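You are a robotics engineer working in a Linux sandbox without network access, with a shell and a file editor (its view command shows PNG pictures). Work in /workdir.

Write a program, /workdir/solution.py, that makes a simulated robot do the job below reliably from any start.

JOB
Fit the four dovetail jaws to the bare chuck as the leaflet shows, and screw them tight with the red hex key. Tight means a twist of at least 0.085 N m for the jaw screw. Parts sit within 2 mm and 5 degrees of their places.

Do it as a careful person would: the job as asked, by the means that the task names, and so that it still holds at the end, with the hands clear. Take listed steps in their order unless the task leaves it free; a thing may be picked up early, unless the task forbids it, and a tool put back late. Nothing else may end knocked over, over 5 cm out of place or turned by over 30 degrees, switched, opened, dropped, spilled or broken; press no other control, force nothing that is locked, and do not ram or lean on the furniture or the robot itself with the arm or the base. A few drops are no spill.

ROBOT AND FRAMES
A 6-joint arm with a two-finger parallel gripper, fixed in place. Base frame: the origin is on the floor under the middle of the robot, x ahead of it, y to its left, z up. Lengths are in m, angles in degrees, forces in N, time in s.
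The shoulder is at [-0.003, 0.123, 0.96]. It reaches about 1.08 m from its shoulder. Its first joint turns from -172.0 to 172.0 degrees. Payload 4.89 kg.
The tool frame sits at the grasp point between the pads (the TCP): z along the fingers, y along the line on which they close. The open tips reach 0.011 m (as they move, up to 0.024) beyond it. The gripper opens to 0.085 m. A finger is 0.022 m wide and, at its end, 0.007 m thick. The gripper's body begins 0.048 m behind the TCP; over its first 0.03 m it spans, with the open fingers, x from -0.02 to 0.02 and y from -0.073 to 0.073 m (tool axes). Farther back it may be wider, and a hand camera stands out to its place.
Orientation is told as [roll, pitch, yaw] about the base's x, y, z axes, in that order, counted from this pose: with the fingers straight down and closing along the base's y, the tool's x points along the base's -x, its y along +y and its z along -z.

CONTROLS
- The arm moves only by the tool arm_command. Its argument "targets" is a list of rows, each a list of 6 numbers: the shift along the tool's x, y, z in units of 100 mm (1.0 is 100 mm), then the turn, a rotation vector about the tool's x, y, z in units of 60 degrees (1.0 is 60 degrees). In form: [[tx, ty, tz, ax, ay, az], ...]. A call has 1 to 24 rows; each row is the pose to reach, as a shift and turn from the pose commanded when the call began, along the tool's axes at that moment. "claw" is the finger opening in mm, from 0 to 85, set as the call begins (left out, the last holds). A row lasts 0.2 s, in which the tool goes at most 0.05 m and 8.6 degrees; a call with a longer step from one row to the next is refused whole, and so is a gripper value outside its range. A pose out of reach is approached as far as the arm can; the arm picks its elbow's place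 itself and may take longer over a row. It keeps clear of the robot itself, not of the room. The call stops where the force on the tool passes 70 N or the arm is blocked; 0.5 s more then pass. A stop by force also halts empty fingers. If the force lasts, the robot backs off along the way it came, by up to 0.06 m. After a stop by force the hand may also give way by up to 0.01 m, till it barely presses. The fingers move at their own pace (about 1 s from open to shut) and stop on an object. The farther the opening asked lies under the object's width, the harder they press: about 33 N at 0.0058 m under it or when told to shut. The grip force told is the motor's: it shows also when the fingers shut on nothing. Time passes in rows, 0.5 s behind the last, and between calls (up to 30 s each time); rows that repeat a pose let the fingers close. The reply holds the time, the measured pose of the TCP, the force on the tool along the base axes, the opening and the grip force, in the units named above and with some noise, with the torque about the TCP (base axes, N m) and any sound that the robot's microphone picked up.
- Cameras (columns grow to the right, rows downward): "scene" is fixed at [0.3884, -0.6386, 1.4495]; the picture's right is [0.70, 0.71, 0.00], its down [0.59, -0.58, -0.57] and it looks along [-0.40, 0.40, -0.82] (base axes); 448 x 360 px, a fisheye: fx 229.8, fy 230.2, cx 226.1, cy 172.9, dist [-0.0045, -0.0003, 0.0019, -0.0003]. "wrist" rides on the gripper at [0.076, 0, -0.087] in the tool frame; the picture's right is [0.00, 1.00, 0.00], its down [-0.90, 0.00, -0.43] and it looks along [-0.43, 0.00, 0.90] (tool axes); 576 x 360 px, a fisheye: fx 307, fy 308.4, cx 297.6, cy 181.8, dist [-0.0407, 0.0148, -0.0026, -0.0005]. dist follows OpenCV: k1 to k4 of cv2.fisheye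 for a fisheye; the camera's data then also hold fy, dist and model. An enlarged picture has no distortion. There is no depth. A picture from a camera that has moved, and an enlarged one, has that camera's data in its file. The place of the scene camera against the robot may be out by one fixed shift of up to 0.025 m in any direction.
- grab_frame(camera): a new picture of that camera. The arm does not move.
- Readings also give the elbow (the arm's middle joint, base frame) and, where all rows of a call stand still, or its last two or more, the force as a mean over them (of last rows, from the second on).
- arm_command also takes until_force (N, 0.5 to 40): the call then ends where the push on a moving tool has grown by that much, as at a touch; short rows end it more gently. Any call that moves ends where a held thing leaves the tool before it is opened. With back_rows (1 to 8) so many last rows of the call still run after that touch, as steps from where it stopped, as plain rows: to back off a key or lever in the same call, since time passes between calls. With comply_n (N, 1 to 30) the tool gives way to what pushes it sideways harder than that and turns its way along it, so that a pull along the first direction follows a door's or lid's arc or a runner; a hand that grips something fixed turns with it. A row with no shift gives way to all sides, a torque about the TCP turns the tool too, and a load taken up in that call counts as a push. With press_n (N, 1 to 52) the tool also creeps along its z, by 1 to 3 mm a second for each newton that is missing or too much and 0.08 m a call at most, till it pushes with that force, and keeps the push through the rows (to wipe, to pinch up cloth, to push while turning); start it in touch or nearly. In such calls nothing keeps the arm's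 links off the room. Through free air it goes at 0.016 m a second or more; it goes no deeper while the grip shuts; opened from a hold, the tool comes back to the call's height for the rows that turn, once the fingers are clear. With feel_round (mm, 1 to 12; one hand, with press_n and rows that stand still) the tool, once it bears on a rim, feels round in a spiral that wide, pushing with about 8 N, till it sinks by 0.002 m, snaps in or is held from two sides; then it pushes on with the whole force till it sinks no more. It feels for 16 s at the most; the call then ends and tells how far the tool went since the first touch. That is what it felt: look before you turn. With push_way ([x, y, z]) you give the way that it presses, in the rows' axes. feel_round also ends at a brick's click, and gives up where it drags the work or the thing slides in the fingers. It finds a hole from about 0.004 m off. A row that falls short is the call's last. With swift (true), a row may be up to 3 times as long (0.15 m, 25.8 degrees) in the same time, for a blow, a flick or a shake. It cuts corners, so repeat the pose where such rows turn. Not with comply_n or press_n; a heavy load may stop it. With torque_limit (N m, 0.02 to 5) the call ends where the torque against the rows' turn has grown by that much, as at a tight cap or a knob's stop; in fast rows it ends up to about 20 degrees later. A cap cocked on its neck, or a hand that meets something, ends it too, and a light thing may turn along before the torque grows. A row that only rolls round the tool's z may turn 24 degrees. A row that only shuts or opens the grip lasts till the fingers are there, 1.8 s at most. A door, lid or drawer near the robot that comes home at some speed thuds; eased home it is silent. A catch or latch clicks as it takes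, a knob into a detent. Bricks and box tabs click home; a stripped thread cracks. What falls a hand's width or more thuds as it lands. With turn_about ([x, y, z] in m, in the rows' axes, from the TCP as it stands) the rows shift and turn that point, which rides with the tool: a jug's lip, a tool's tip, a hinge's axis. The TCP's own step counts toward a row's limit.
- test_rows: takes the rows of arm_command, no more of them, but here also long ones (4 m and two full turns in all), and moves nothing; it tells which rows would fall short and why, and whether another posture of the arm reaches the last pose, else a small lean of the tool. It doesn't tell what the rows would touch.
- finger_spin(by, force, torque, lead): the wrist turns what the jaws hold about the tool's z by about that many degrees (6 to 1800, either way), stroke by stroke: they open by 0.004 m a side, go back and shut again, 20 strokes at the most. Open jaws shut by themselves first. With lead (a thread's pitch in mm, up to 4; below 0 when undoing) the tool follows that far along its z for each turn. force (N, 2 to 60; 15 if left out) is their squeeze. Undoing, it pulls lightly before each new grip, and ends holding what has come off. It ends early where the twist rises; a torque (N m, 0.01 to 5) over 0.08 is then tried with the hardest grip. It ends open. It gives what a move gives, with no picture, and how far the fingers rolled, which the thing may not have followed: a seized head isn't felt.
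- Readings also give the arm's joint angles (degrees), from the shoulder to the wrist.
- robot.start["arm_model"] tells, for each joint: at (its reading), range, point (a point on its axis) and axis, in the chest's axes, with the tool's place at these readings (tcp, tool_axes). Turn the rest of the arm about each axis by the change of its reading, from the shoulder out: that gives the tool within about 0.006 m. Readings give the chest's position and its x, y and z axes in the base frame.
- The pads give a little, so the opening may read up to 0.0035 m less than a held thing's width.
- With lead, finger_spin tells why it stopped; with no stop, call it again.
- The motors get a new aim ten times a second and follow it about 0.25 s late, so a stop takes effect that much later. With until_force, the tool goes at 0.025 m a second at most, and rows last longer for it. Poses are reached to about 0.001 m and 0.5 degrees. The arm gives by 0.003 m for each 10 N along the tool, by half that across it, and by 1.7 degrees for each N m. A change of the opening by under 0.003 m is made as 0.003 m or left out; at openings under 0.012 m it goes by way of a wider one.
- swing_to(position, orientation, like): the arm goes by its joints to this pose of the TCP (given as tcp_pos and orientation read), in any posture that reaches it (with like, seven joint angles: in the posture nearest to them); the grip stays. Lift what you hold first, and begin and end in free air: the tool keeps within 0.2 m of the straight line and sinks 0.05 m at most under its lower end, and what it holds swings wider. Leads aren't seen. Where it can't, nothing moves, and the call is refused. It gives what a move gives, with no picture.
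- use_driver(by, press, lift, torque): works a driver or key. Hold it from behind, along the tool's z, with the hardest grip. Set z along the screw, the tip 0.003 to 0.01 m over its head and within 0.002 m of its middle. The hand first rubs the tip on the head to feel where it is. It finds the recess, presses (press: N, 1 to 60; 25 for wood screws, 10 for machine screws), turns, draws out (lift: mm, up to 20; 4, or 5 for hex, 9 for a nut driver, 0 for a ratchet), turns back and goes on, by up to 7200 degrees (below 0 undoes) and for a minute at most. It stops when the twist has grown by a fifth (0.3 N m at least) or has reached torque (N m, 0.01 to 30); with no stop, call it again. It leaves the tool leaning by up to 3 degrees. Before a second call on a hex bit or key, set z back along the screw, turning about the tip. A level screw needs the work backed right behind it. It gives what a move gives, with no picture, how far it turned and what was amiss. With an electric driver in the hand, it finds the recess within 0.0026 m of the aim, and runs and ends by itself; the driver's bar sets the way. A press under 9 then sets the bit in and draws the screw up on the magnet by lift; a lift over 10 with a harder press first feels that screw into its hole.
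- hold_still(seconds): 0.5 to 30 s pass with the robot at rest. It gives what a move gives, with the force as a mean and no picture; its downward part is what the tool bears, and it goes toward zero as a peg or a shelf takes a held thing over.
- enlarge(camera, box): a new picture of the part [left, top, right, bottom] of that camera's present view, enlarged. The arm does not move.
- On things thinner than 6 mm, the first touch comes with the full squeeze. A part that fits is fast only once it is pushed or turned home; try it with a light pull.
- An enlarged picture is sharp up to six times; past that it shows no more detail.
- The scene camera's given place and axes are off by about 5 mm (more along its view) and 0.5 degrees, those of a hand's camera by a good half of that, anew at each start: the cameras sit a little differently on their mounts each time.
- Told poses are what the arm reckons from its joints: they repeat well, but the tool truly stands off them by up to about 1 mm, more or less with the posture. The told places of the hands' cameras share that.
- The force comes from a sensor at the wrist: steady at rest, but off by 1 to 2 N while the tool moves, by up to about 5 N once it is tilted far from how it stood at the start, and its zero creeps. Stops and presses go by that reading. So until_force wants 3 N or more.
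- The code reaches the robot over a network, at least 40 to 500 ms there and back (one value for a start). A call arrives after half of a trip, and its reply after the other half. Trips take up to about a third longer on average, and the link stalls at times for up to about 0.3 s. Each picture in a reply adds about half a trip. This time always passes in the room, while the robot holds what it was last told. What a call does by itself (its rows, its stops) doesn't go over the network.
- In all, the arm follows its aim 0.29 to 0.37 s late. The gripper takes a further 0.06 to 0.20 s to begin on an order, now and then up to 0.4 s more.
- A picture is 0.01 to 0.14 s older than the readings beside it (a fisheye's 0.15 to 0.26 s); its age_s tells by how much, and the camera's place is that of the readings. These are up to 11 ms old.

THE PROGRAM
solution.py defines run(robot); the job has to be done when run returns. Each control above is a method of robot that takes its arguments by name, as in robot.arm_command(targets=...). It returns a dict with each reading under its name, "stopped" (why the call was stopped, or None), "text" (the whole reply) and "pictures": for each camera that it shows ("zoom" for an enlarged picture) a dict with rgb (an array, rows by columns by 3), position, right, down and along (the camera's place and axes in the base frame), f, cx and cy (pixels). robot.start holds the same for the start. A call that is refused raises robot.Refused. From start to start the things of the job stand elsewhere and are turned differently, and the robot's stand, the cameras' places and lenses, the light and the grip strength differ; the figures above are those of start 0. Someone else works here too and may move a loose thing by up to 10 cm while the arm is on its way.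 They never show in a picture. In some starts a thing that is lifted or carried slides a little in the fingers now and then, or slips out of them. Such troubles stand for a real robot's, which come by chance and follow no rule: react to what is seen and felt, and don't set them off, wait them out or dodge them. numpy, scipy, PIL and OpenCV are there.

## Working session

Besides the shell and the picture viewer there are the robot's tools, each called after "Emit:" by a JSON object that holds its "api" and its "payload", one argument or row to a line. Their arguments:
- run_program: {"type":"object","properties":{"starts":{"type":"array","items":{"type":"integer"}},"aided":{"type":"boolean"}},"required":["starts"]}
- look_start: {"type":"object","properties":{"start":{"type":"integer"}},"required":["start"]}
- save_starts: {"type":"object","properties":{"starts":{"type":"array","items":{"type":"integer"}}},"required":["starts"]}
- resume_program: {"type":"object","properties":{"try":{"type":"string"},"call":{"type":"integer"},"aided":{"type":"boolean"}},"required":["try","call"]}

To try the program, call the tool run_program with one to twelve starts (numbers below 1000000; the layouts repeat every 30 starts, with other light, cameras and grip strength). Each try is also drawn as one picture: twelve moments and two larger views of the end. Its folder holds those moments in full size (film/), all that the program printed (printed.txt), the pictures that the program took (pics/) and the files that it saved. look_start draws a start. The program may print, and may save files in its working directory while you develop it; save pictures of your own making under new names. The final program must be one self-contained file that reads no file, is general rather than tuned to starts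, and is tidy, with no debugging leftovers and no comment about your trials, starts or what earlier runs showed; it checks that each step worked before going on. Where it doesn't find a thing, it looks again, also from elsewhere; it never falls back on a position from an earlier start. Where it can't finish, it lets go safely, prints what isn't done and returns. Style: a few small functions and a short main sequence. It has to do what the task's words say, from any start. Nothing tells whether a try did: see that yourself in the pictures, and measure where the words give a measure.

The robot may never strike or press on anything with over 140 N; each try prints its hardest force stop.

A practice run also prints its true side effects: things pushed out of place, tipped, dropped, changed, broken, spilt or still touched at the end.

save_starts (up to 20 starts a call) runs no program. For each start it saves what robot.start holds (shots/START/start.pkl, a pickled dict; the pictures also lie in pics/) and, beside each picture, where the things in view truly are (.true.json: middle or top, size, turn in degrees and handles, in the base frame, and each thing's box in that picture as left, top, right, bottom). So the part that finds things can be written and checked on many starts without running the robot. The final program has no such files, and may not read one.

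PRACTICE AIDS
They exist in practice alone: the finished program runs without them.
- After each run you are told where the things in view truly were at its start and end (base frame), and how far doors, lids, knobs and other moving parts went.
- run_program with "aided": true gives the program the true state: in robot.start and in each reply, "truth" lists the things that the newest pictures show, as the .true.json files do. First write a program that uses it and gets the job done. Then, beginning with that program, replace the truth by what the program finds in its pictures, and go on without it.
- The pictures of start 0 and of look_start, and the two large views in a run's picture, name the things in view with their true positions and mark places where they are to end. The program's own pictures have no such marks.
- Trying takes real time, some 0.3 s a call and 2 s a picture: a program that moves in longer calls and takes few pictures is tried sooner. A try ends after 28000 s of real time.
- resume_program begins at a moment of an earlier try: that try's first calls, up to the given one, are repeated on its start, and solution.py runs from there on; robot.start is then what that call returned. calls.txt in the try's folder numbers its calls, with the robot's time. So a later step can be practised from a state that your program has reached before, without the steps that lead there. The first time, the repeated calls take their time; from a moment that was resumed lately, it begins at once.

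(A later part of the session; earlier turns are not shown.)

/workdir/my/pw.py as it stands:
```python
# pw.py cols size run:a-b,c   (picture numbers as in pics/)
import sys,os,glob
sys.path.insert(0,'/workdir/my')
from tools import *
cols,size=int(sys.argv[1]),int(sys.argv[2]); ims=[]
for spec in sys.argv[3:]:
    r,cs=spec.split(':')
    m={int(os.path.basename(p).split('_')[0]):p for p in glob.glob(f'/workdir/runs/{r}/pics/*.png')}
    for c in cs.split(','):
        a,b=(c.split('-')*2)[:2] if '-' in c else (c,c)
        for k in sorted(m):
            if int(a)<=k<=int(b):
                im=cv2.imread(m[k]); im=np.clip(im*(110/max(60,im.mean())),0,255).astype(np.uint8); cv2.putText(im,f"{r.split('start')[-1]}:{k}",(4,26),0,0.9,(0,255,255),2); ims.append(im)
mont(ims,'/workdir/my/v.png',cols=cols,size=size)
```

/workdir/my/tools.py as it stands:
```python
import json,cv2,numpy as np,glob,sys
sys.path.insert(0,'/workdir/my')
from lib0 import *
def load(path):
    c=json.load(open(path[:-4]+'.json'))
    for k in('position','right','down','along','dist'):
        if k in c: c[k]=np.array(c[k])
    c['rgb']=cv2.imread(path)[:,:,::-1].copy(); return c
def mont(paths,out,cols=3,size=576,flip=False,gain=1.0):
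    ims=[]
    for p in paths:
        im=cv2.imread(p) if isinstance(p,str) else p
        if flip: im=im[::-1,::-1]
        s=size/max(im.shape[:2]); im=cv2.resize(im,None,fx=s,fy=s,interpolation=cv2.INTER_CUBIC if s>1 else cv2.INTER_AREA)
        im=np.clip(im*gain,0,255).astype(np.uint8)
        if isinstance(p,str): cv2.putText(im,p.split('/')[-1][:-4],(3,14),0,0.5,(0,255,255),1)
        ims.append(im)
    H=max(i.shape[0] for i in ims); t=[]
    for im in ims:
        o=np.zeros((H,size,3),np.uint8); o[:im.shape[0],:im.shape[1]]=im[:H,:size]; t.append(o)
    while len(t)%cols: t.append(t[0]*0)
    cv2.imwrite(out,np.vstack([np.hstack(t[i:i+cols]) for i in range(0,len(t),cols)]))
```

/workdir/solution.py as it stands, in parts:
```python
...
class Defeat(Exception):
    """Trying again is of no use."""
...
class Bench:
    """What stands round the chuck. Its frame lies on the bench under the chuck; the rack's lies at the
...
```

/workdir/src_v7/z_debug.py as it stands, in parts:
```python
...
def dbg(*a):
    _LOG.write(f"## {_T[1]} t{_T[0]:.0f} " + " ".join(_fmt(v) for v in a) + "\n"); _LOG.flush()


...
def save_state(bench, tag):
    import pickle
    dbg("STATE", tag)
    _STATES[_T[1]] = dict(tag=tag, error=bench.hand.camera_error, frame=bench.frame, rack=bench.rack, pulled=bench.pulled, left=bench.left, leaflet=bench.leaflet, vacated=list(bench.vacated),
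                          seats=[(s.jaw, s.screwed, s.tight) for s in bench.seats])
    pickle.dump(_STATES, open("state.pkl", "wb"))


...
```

View /workdir/my/v.png

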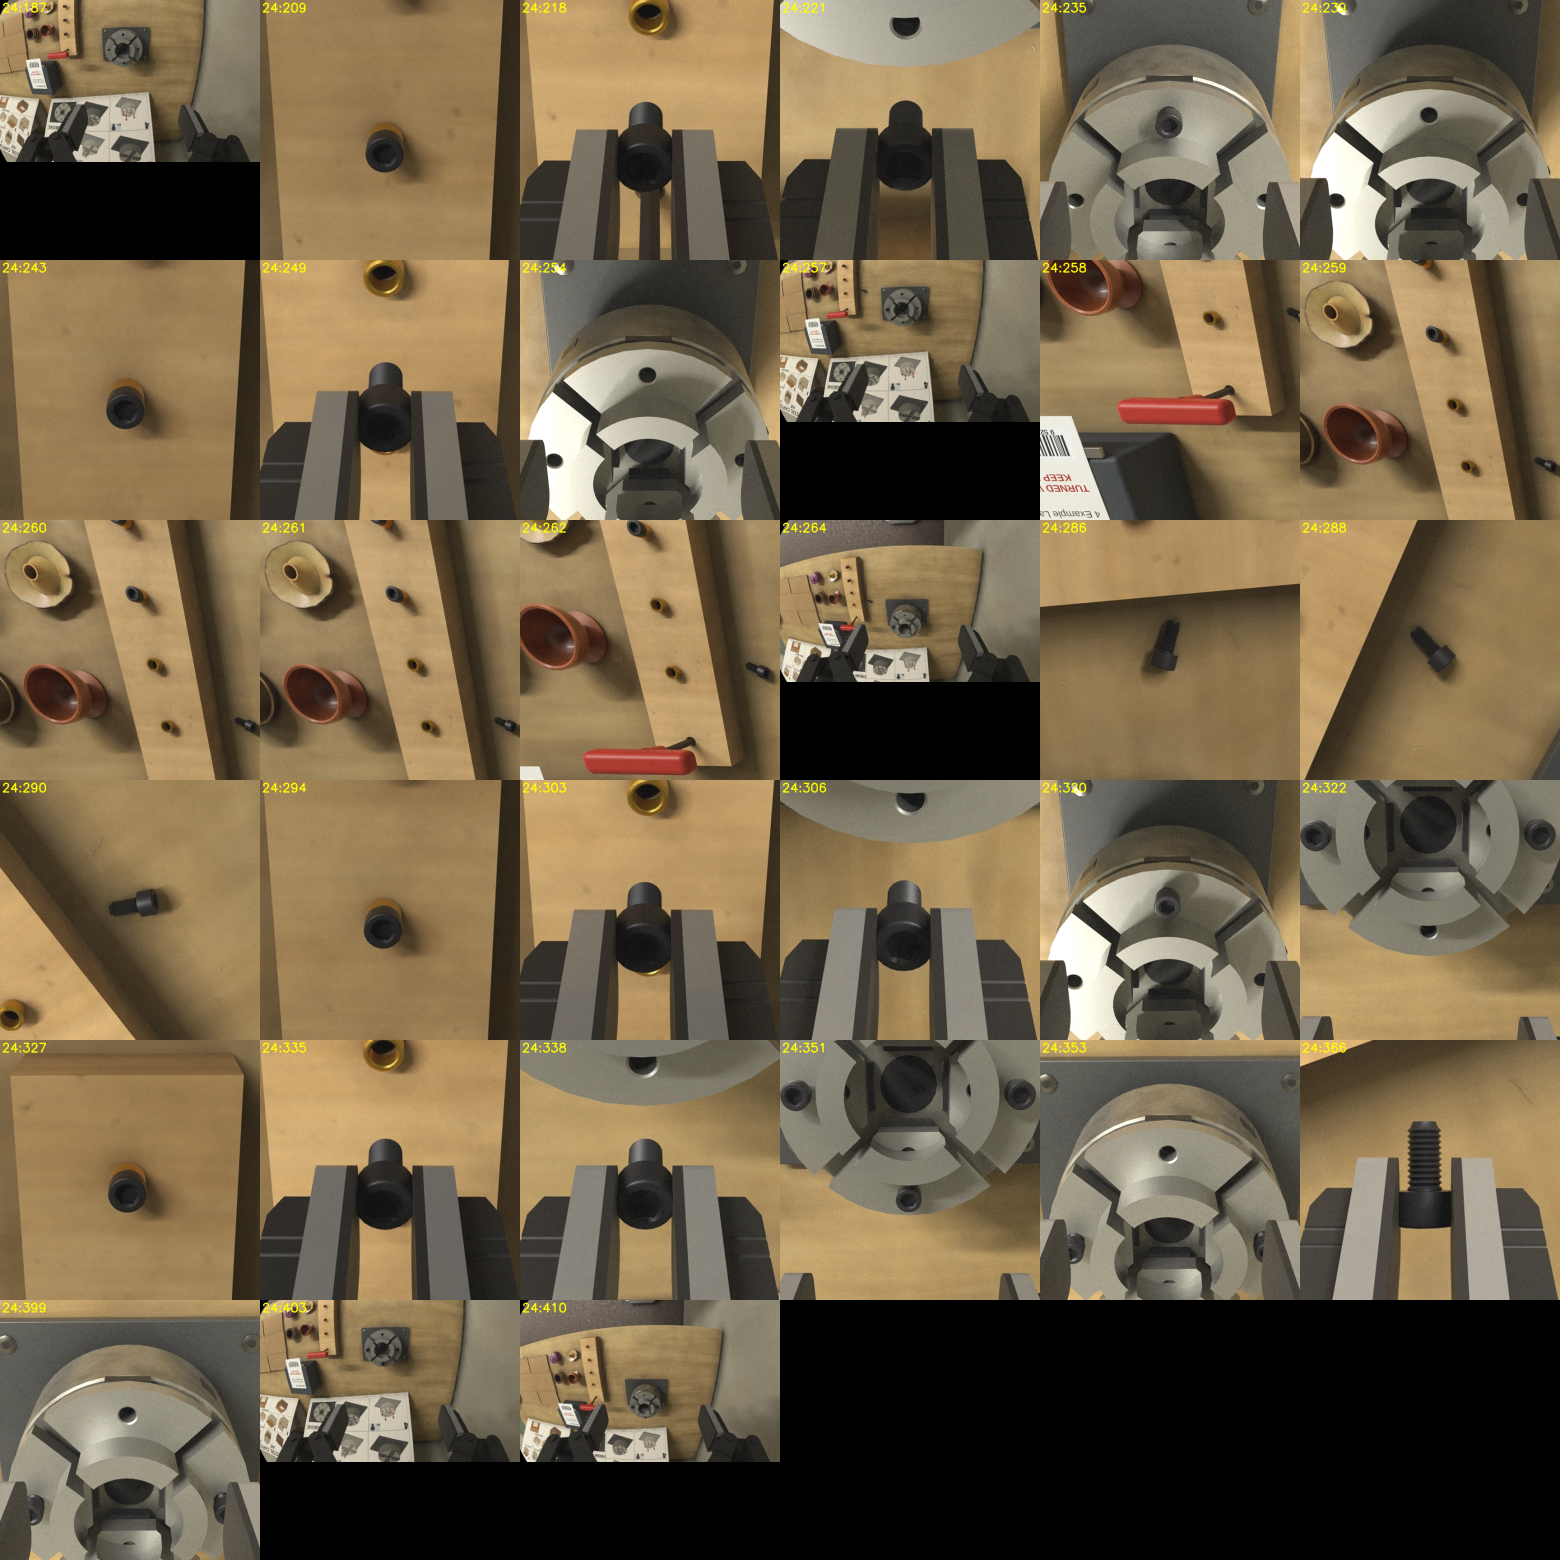

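```bash
cd /workdir && sed -n 325,385p runs/028_start24/calls.txt | tr '\n' ';'; python3 my/pw.py 6 260 028_start24:403-408,410,416,422,428,435,437,439,457,460,461,467 ; ls runs/028_start24/pics | grep png | sed 's/.png//' | sort -n | sed -n 140,330p | sed 's/_zoom//' | tr '\n' ' '
```

```text
325 467.9 s arm_command;326 469.5 s arm_command;327 473.4 s arm_command;328 475.7 s arm_command;329 476.7 s arm_command;330 477.6 s arm_command;331 478.5 s arm_command;332 479.4 s arm_command;333 481.6 s arm_command;334 483.9 s arm_command;335 484.9 s arm_command;336 485.9 s arm_command;337 486.8 s arm_command;338 487.7 s arm_command;339 488.6 s arm_command;340 489.6 s arm_command;341 490.5 s arm_command;342 491.4 s arm_command;343 494.0 s arm_command;344 498.3 s arm_command;345 500.1 s arm_command;346 501.0 s arm_command;347 501.9 s arm_command;348 502.8 s arm_command;349 503.8 s arm_command;350 504.7 s arm_command;351 505.8 s arm_command;352 507.1 s arm_command;353 508.9 s arm_command;354 513.8 s arm_command;355 515.3 s arm_command;356 515.4 s enlarge;357 517.5 s arm_command;358 519.0 s arm_command;359 519.1 s grab_frame;360 519.8 s enlarge;361 520.0 s enlarge;362 520.2 s enlarge;363 520.4 s enlarge;364 520.5 s enlarge;365 522.5 s arm_command;366 522.6 s grab_frame;367 522.8 s enlarge;368 523.0 s enlarge;369 523.1 s enlarge;370 523.3 s enlarge;371 525.1 s arm_command;372 525.2 s grab_frame;373 525.4 s enlarge;374 525.6 s enlarge;375 525.8 s enlarge;376 525.9 s enlarge;377 528.5 s arm_command;378 528.6 s grab_frame;379 528.7 s enlarge;380 528.9 s enlarge;381 529.1 s enlarge;382 529.3 s enlarge;383 531.5 s arm_command;384 531.6 s grab_frame;385 531.7 s enlarge;470 471 473_wrist 474 475 476 477 479_wrist 480 481 482 483 485_wrist 486 487 488 489 492 494 496 511 514_wrist 515 516 517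 518 519 521_wrist 522 523 524 525 527_wrist 528 529 530 531 533_wrist 534 535 536 537 539_wrist 540 541 542 543 546 548 550 565 568_wrist 569 570 571 572 573 575_wrist 576 577 578 579 581_wrist 582 583 584 585 587_wrist 588 589 590 591 593_wrist 594 595 596 597 599 601 604 615 620 636_wrist 637 638 639 640 641 643_wrist 644 645 646 647 649_wrist 650 651 652 653 655_wrist 656 657 658 659 661_wrist 662 663 664 665 667 669 672 674 676 678 693 696_wrist 697 698 699 700 701 703_wrist 704 705 706 707 709_wrist 710 711 712 713 715_wrist 716 717 718 719 721_wrist 722 723 724 725 727 729 731 734 737_wrist 738 739 740 741 742 744_wrist 745 746 747 748 750_wrist 751 752 753 754 756_wrist 757 758 759 760 762_wrist 763 764 765 766 768 770 772 775 778_wrist 779 780 781 782 783 785_wrist 786 787 788 789 791_wrist 792 793 794 795 
```

View /workdir/my/v.png

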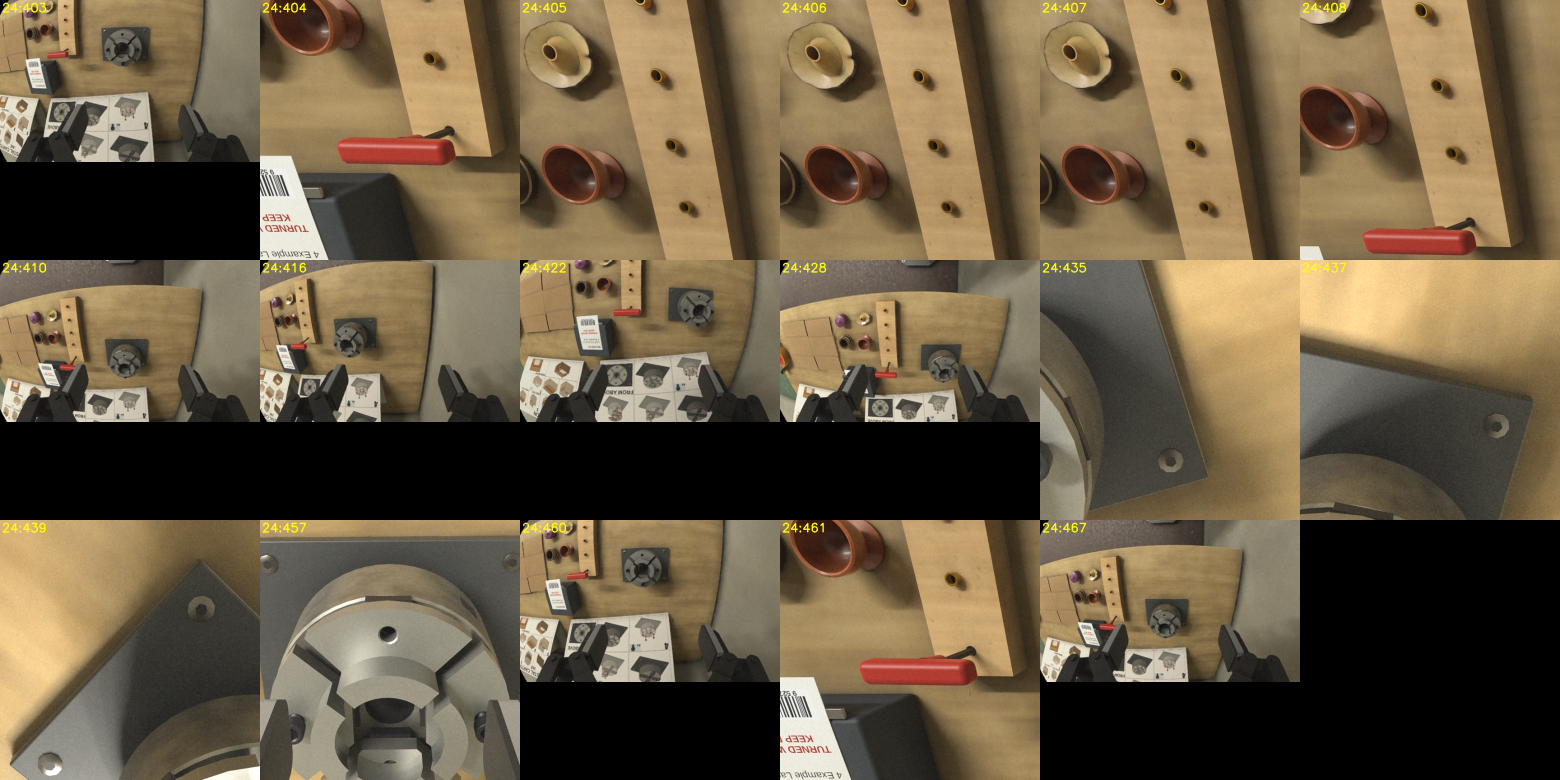

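```bash
cd /workdir && cat mk.sh; ls src my | tr '\n' ' '; cat my/dbg*.py 2>/dev/null | head -90; grep -n '#D$' src/*.py | cut -c1-220; cat my/lg.py; cat my/drop.py
```

```text
#!/bin/bash
cd /workdir; cat src/a_vision.py src/b_job.py src/z_debug.py $1 > solution.py; python3 -c "import ast;ast.parse(open('solution.py').read())"
my: cal.pkl cal2.py collect.py collect_drop.py dg.py drop.py e1.py e2.py ed.py fallen.pkl geo1.py geo2.py geo3.py lg.py lib0.py mkcal.py mkresume.py mkstate.py mont0.png mont1.png monts.png o3.py off.py poses.pkl pv.py pw.py resume.py show.py t1.py t10.py t11.py t12.py t13.py t14.py t15.py t16.py t17.py t18.py t19.py t2.py t20.py t21.py t22.py t23.py t24.py t25.py t26.py t27.py t28.py t29.py t3.py t30.py t31.py t32.py t33.py t34.py t35.py t36.py t37.py t38.py t39.py t4.py t40.py t41.py t42.py t43.py t44.py t45.py t46.py t47.py t48.py t49.py t5.py t50.py t6.py t7.py t8.py t9.py test_drop.py tools.py v.png v2.png v3.png x.npy  src: a_vision.py b_job.py z_debug.py src/a_vision.py:340:    dbg("study", part.name, ranked[0][0], [round(f.share, 2) for f in fits])  #D
src/b_job.py:17:    dbg("read", part.name, score, fit.share, fit.pose)  #D
src/b_job.py:212:        dbg("measure", part.name, [round(f.share, 2) for f in (fits[0], fit)], self.load.pose @ self.grasp.pose)  #D
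src/b_job.py:229:            dbg("find_chuck", score, share, chuck)  #D
src/b_job.py:261:    dbg("calibrate", share, chuck, hand.camera_error)  #D
src/b_job.py:307:        dbg("limits", self.left, self.leaflet)  #D
src/b_job.py:360:                dbg("hunt", part.name, point, share, place, tilt(place), part.solid.lowest(place))  #D
src/b_job.py:395:        dbg("key hole", score, inv(self.rack) @ hole)  #D
src/b_job.py:531:        dbg("plan", part.name, cost, *([] if thing is None else [thing.pose, place @ grasp.pose, grasp.opening, tilt(grasp.pose @ DOWN)]))  #D
src/b_job.py:555:            dbg("touch", hand.load.part.name, hand.miss(home) * 1000)  #D
src/b_job.py:557:            dbg("felt", hand.miss(home) * 1000)  #D
src/b_job.py:560:        dbg("stuck", hand.miss(home) * 1000)  #D
src/b_job.py:583:    dbg("park", part.name, cost, place, slant)  #D
src/b_job.py:608:    dbg("homes", np.sort(costs)[:4], tilt(DOWN @ hand.load.pose))  #D
src/b_job.py:646:    dbg("inspect", seat.name, share, inv(seat.place) @ jaw, seat.jaw is not None and refine([view], SCREW_SHAPE, seat.screw(), (1, 1, 1), colour=DARK).share)  #D
src/b_job.py:659:    dbg("askew", share, inv(seat.place) @ jaw)  #D
src/b_job.py:709:    dbg("tip", key_tip(hand) * 1000)  #D
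src/b_job.py:714:    dbg("head", hand.miss(head) * 1000)  #D
src/b_job.py:722:        dbg("down", inv(seat.screw(0.0175)) @ screw)  #D
src/b_job.py:766:            dbg("MISHAP", mishap)  #D
src/b_job.py:767:            bench.hand.look()  #D
src/b_job.py:790:            save_state(bench, steps[0][2].__name__ + (steps[0][0].name if steps[0][0] else ""))  #D
src/b_job.py:796:        dbg("DEFEAT", reason)  #D
import sys,re
run,a,b=sys.argv[1],int(sys.argv[2]),int(sys.argv[3]); W=int(sys.argv[4]) if len(sys.argv)>4 else 260
import glob; run=glob.glob('/workdir/runs/'+run+'*')[0] if not '_' in run else '/workdir/runs/'+run
for l in open(run+'/log.txt'):
    m=re.match(r'(## )?(\d+)',l)
    if m and a<=int(m[2])<=b:
        l=re.sub(r'mean force: \[[^]]*\]( \| )?','',l); l=l.replace('the force on the tool changed by as much as was asked; the commanded pose now lies on the row\'s line, as far along as the tool got','TOUCH')
        l=re.sub(r"'camera': 'wrist',? ?|'box': \[[^]]*\]",'',l); l=l.replace(', ',',').replace("'",'').replace(' !! \n','\n')
        print(l.rstrip()[:W])


# ---- practice drop test: lets go of a carried thing somewhere on its way
_DROP = dict(left=None)
_send = Hand.send


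def _dropping_send(self, steps, **options):
    if self.load and _DROP["left"] is not None:
        length = norm(steps[-1][:3, 3])
        if length > _DROP["left"] or "until_force" in options:
            k = 0 if "until_force" in options else sum(norm(s[:3, 3]) < _DROP["left"] for s in steps)
            if k: _send(self, steps[:k])
            rest = [inv(steps[k - 1]) @ s for s in steps[k:k + 3]] if k else [np.eye(4)] if "until_force" in options else steps[:3]
            thing, self.load, _DROP["left"] = Thing(self.load.part, self.pose @ self.load.pose), None, None
            _send(self, rest, claw=min(85, self.grasp.opening + 15))
            dbg("DROP", thing.part.name, thing.pose)
            raise Mishap("the thing slipped out of the fingers")
        _DROP["left"] -= length
    return _send(self, steps, **options)


Hand.send = _dropping_send
```

```bash
cd /workdir && cp -r src src_v8 && cp solution.py src_v8/solution_final.py && cat src/z_debug.py && cat > my/stop.py <<'E'


_study = Bench.hunt
def _hunt(self, views, part, n=[0]):
    n[0] += 1
    if n[0] > 1:
        dbg("STOP"); save_state(self, "stop"); raise Defeat("practice stop")
    return _study(self, views, part)
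Bench.hunt = _hunt
E
./mk.sh my/stop.py
```

```text
# ================= development only
_LOG = open("log.txt", "w")
_T = [0.0, 0]
_CAP = [1300]


def _fmt(a):
    if isinstance(a, np.ndarray) and a.shape == (4, 4):
        return "<" + " ".join(f"{v:.1f}" for v in np.r_[a[:3, 3] * 1000, Rotation.from_matrix(a[:3, :3]).as_euler("xyz", degrees=True)]) + ">"
    if isinstance(a, (float, np.floating)):
        return f"{a:.3f}"
    if isinstance(a, (tuple, list, np.ndarray)):
        return "(" + " ".join(_fmt(v) for v in a) + ")"
    return str(a)


def dbg(*a):
    _LOG.write(f"## {_T[1]} t{_T[0]:.0f} " + " ".join(_fmt(v) for v in a) + "\n"); _LOG.flush()


class _Spy:
    def __init__(s, r):
        s._r = r; s.start = r.start; s.Refused = r.Refused

    def __getattr__(s, name):
        def call(**kw):
            if _T[1] > _CAP[0]: raise RuntimeError("development call cap")
            rep = getattr(s._r, name)(**kw); _T[1] += 1
            k = {a: b for a, b in kw.items() if a != "targets"}
            if "targets" in kw: k["n"] = len(kw["targets"])
            line = f"{_T[1]} {name[:3]} {k}"
            if "tcp_pos" in rep:
                _T[0] = rep["time"]
                line += f" t{rep['time']:.1f} p{rep['tcp_pos']} o{rep['orientation']} F{rep['wrist_force']} T{rep['wrist_torque']} w{rep['grip_width']} g{rep['grasp_force']} j6 {rep['joint angles'][-1]}"
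                extra = [l for l in rep["text"].split("\n") if not l.startswith(("time", "tcp_pos", "orientation", "wrist_", "grip_w", "grasp_f", "joint", "elbow", "chest", "truth"))]
                if extra: line += " !! " + " | ".join(extra)
            elif rep.get("truth"):
                line += " " + "; ".join(f"{t['name'].split()[-1]} {t['centre']} y{t['yaw']} t{t['tilt']} z{t['foot_top_z']}" for t in rep["truth"]
                                        if "centre" in t and t["name"] in ("dovetail jaw", "jaw screw", "red hex key", "screw rack"))
            _LOG.write(line + "\n"); _LOG.flush()
            return rep
        return call


_STATES = {}


def save_state(bench, tag):
    import pickle
    dbg("STATE", tag)
    _STATES[_T[1]] = dict(tag=tag, error=bench.hand.camera_error, frame=bench.frame, rack=bench.rack, pulled=bench.pulled, left=bench.left, leaflet=bench.leaflet, vacated=list(bench.vacated),
                          seats=[(s.jaw, s.screwed, s.tight) for s in bench.seats])
    pickle.dump(_STATES, open("state.pkl", "wb"))


_run = run


def run(robot):
    import traceback
    try:
        _run(_Spy(robot))
    except Exception:
        dbg(traceback.format_exc()); print(traceback.format_exc()[-600:])
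```

Emit:
{"api": "run_program", "payload": {
  "starts": [24],
  "aided": true
}}

```text
start 24: the program ran to its end; ended at 2487 s after 817 calls; force stops 0; side effects: none; picture: runs/029_start24/film.png
truly, at the start (base frame, m): dovetail jaw middle [0.517, 0.241, 0.753], turned -125.0 degrees; dovetail jaw middle [0.473, 0.081, 0.753], turned 120.0 degrees; dovetail jaw middle [0.727, -0.01, 0.753], turned 13.0 degrees; dovetail jaw middle [0.615, 0.215, 0.753], turned 135.0 degrees; jaw screw middle [0.441, -0.113, 0.774], turned 179.0 degrees; jaw screw middle [0.487, -0.114, 0.774], turned 179.0 degrees; jaw screw middle [0.533, -0.114, 0.774], turned 179.0 degrees; jaw screw middle [0.579, -0.115, 0.774], turned 179.0 degrees
truly, at the end (base frame, m): dovetail jaw middle [0.63, 0.042, 0.829], turned -90.0 degrees; dovetail jaw middle [0.663, 0.075, 0.829], turned 0.0 degrees; dovetail jaw middle [0.597, 0.075, 0.829], turned 179.0 degrees; dovetail jaw middle [0.63, 0.107, 0.829], turned 89.0 degrees; jaw screw middle [0.591, 0.075, 0.823], turned 125.0 degrees; jaw screw middle [0.669, 0.075, 0.823], turned 156.0 degrees; jaw screw middle [0.63, 0.114, 0.823], turned -114.0 degrees; jaw screw middle [0.63, 0.036, 0.823], turned 96.0 degrees; red hex key middle [0.632, -0.114, 0.797], turned -91.0 degrees; screw rack middle [0.532, -0.115, 0.758], turned -91.0 degrees; chuck jaws leaflet middle [0.921, -0.045, 0.873], turned -84.0 degrees
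truly, parts that move: postal carton left wall turns from 90 (shut) to 0 (open) degrees: 2 at the start, 2 to 2 on the way, 2 at the end; postal carton left bottom flap turns from 90 (shut) to 0 (open) degrees: 0 at the start, 0 to 0 on the way, 0 at the end
All four jaws are fitted and screwed tight, and the key is back in the rack.
```

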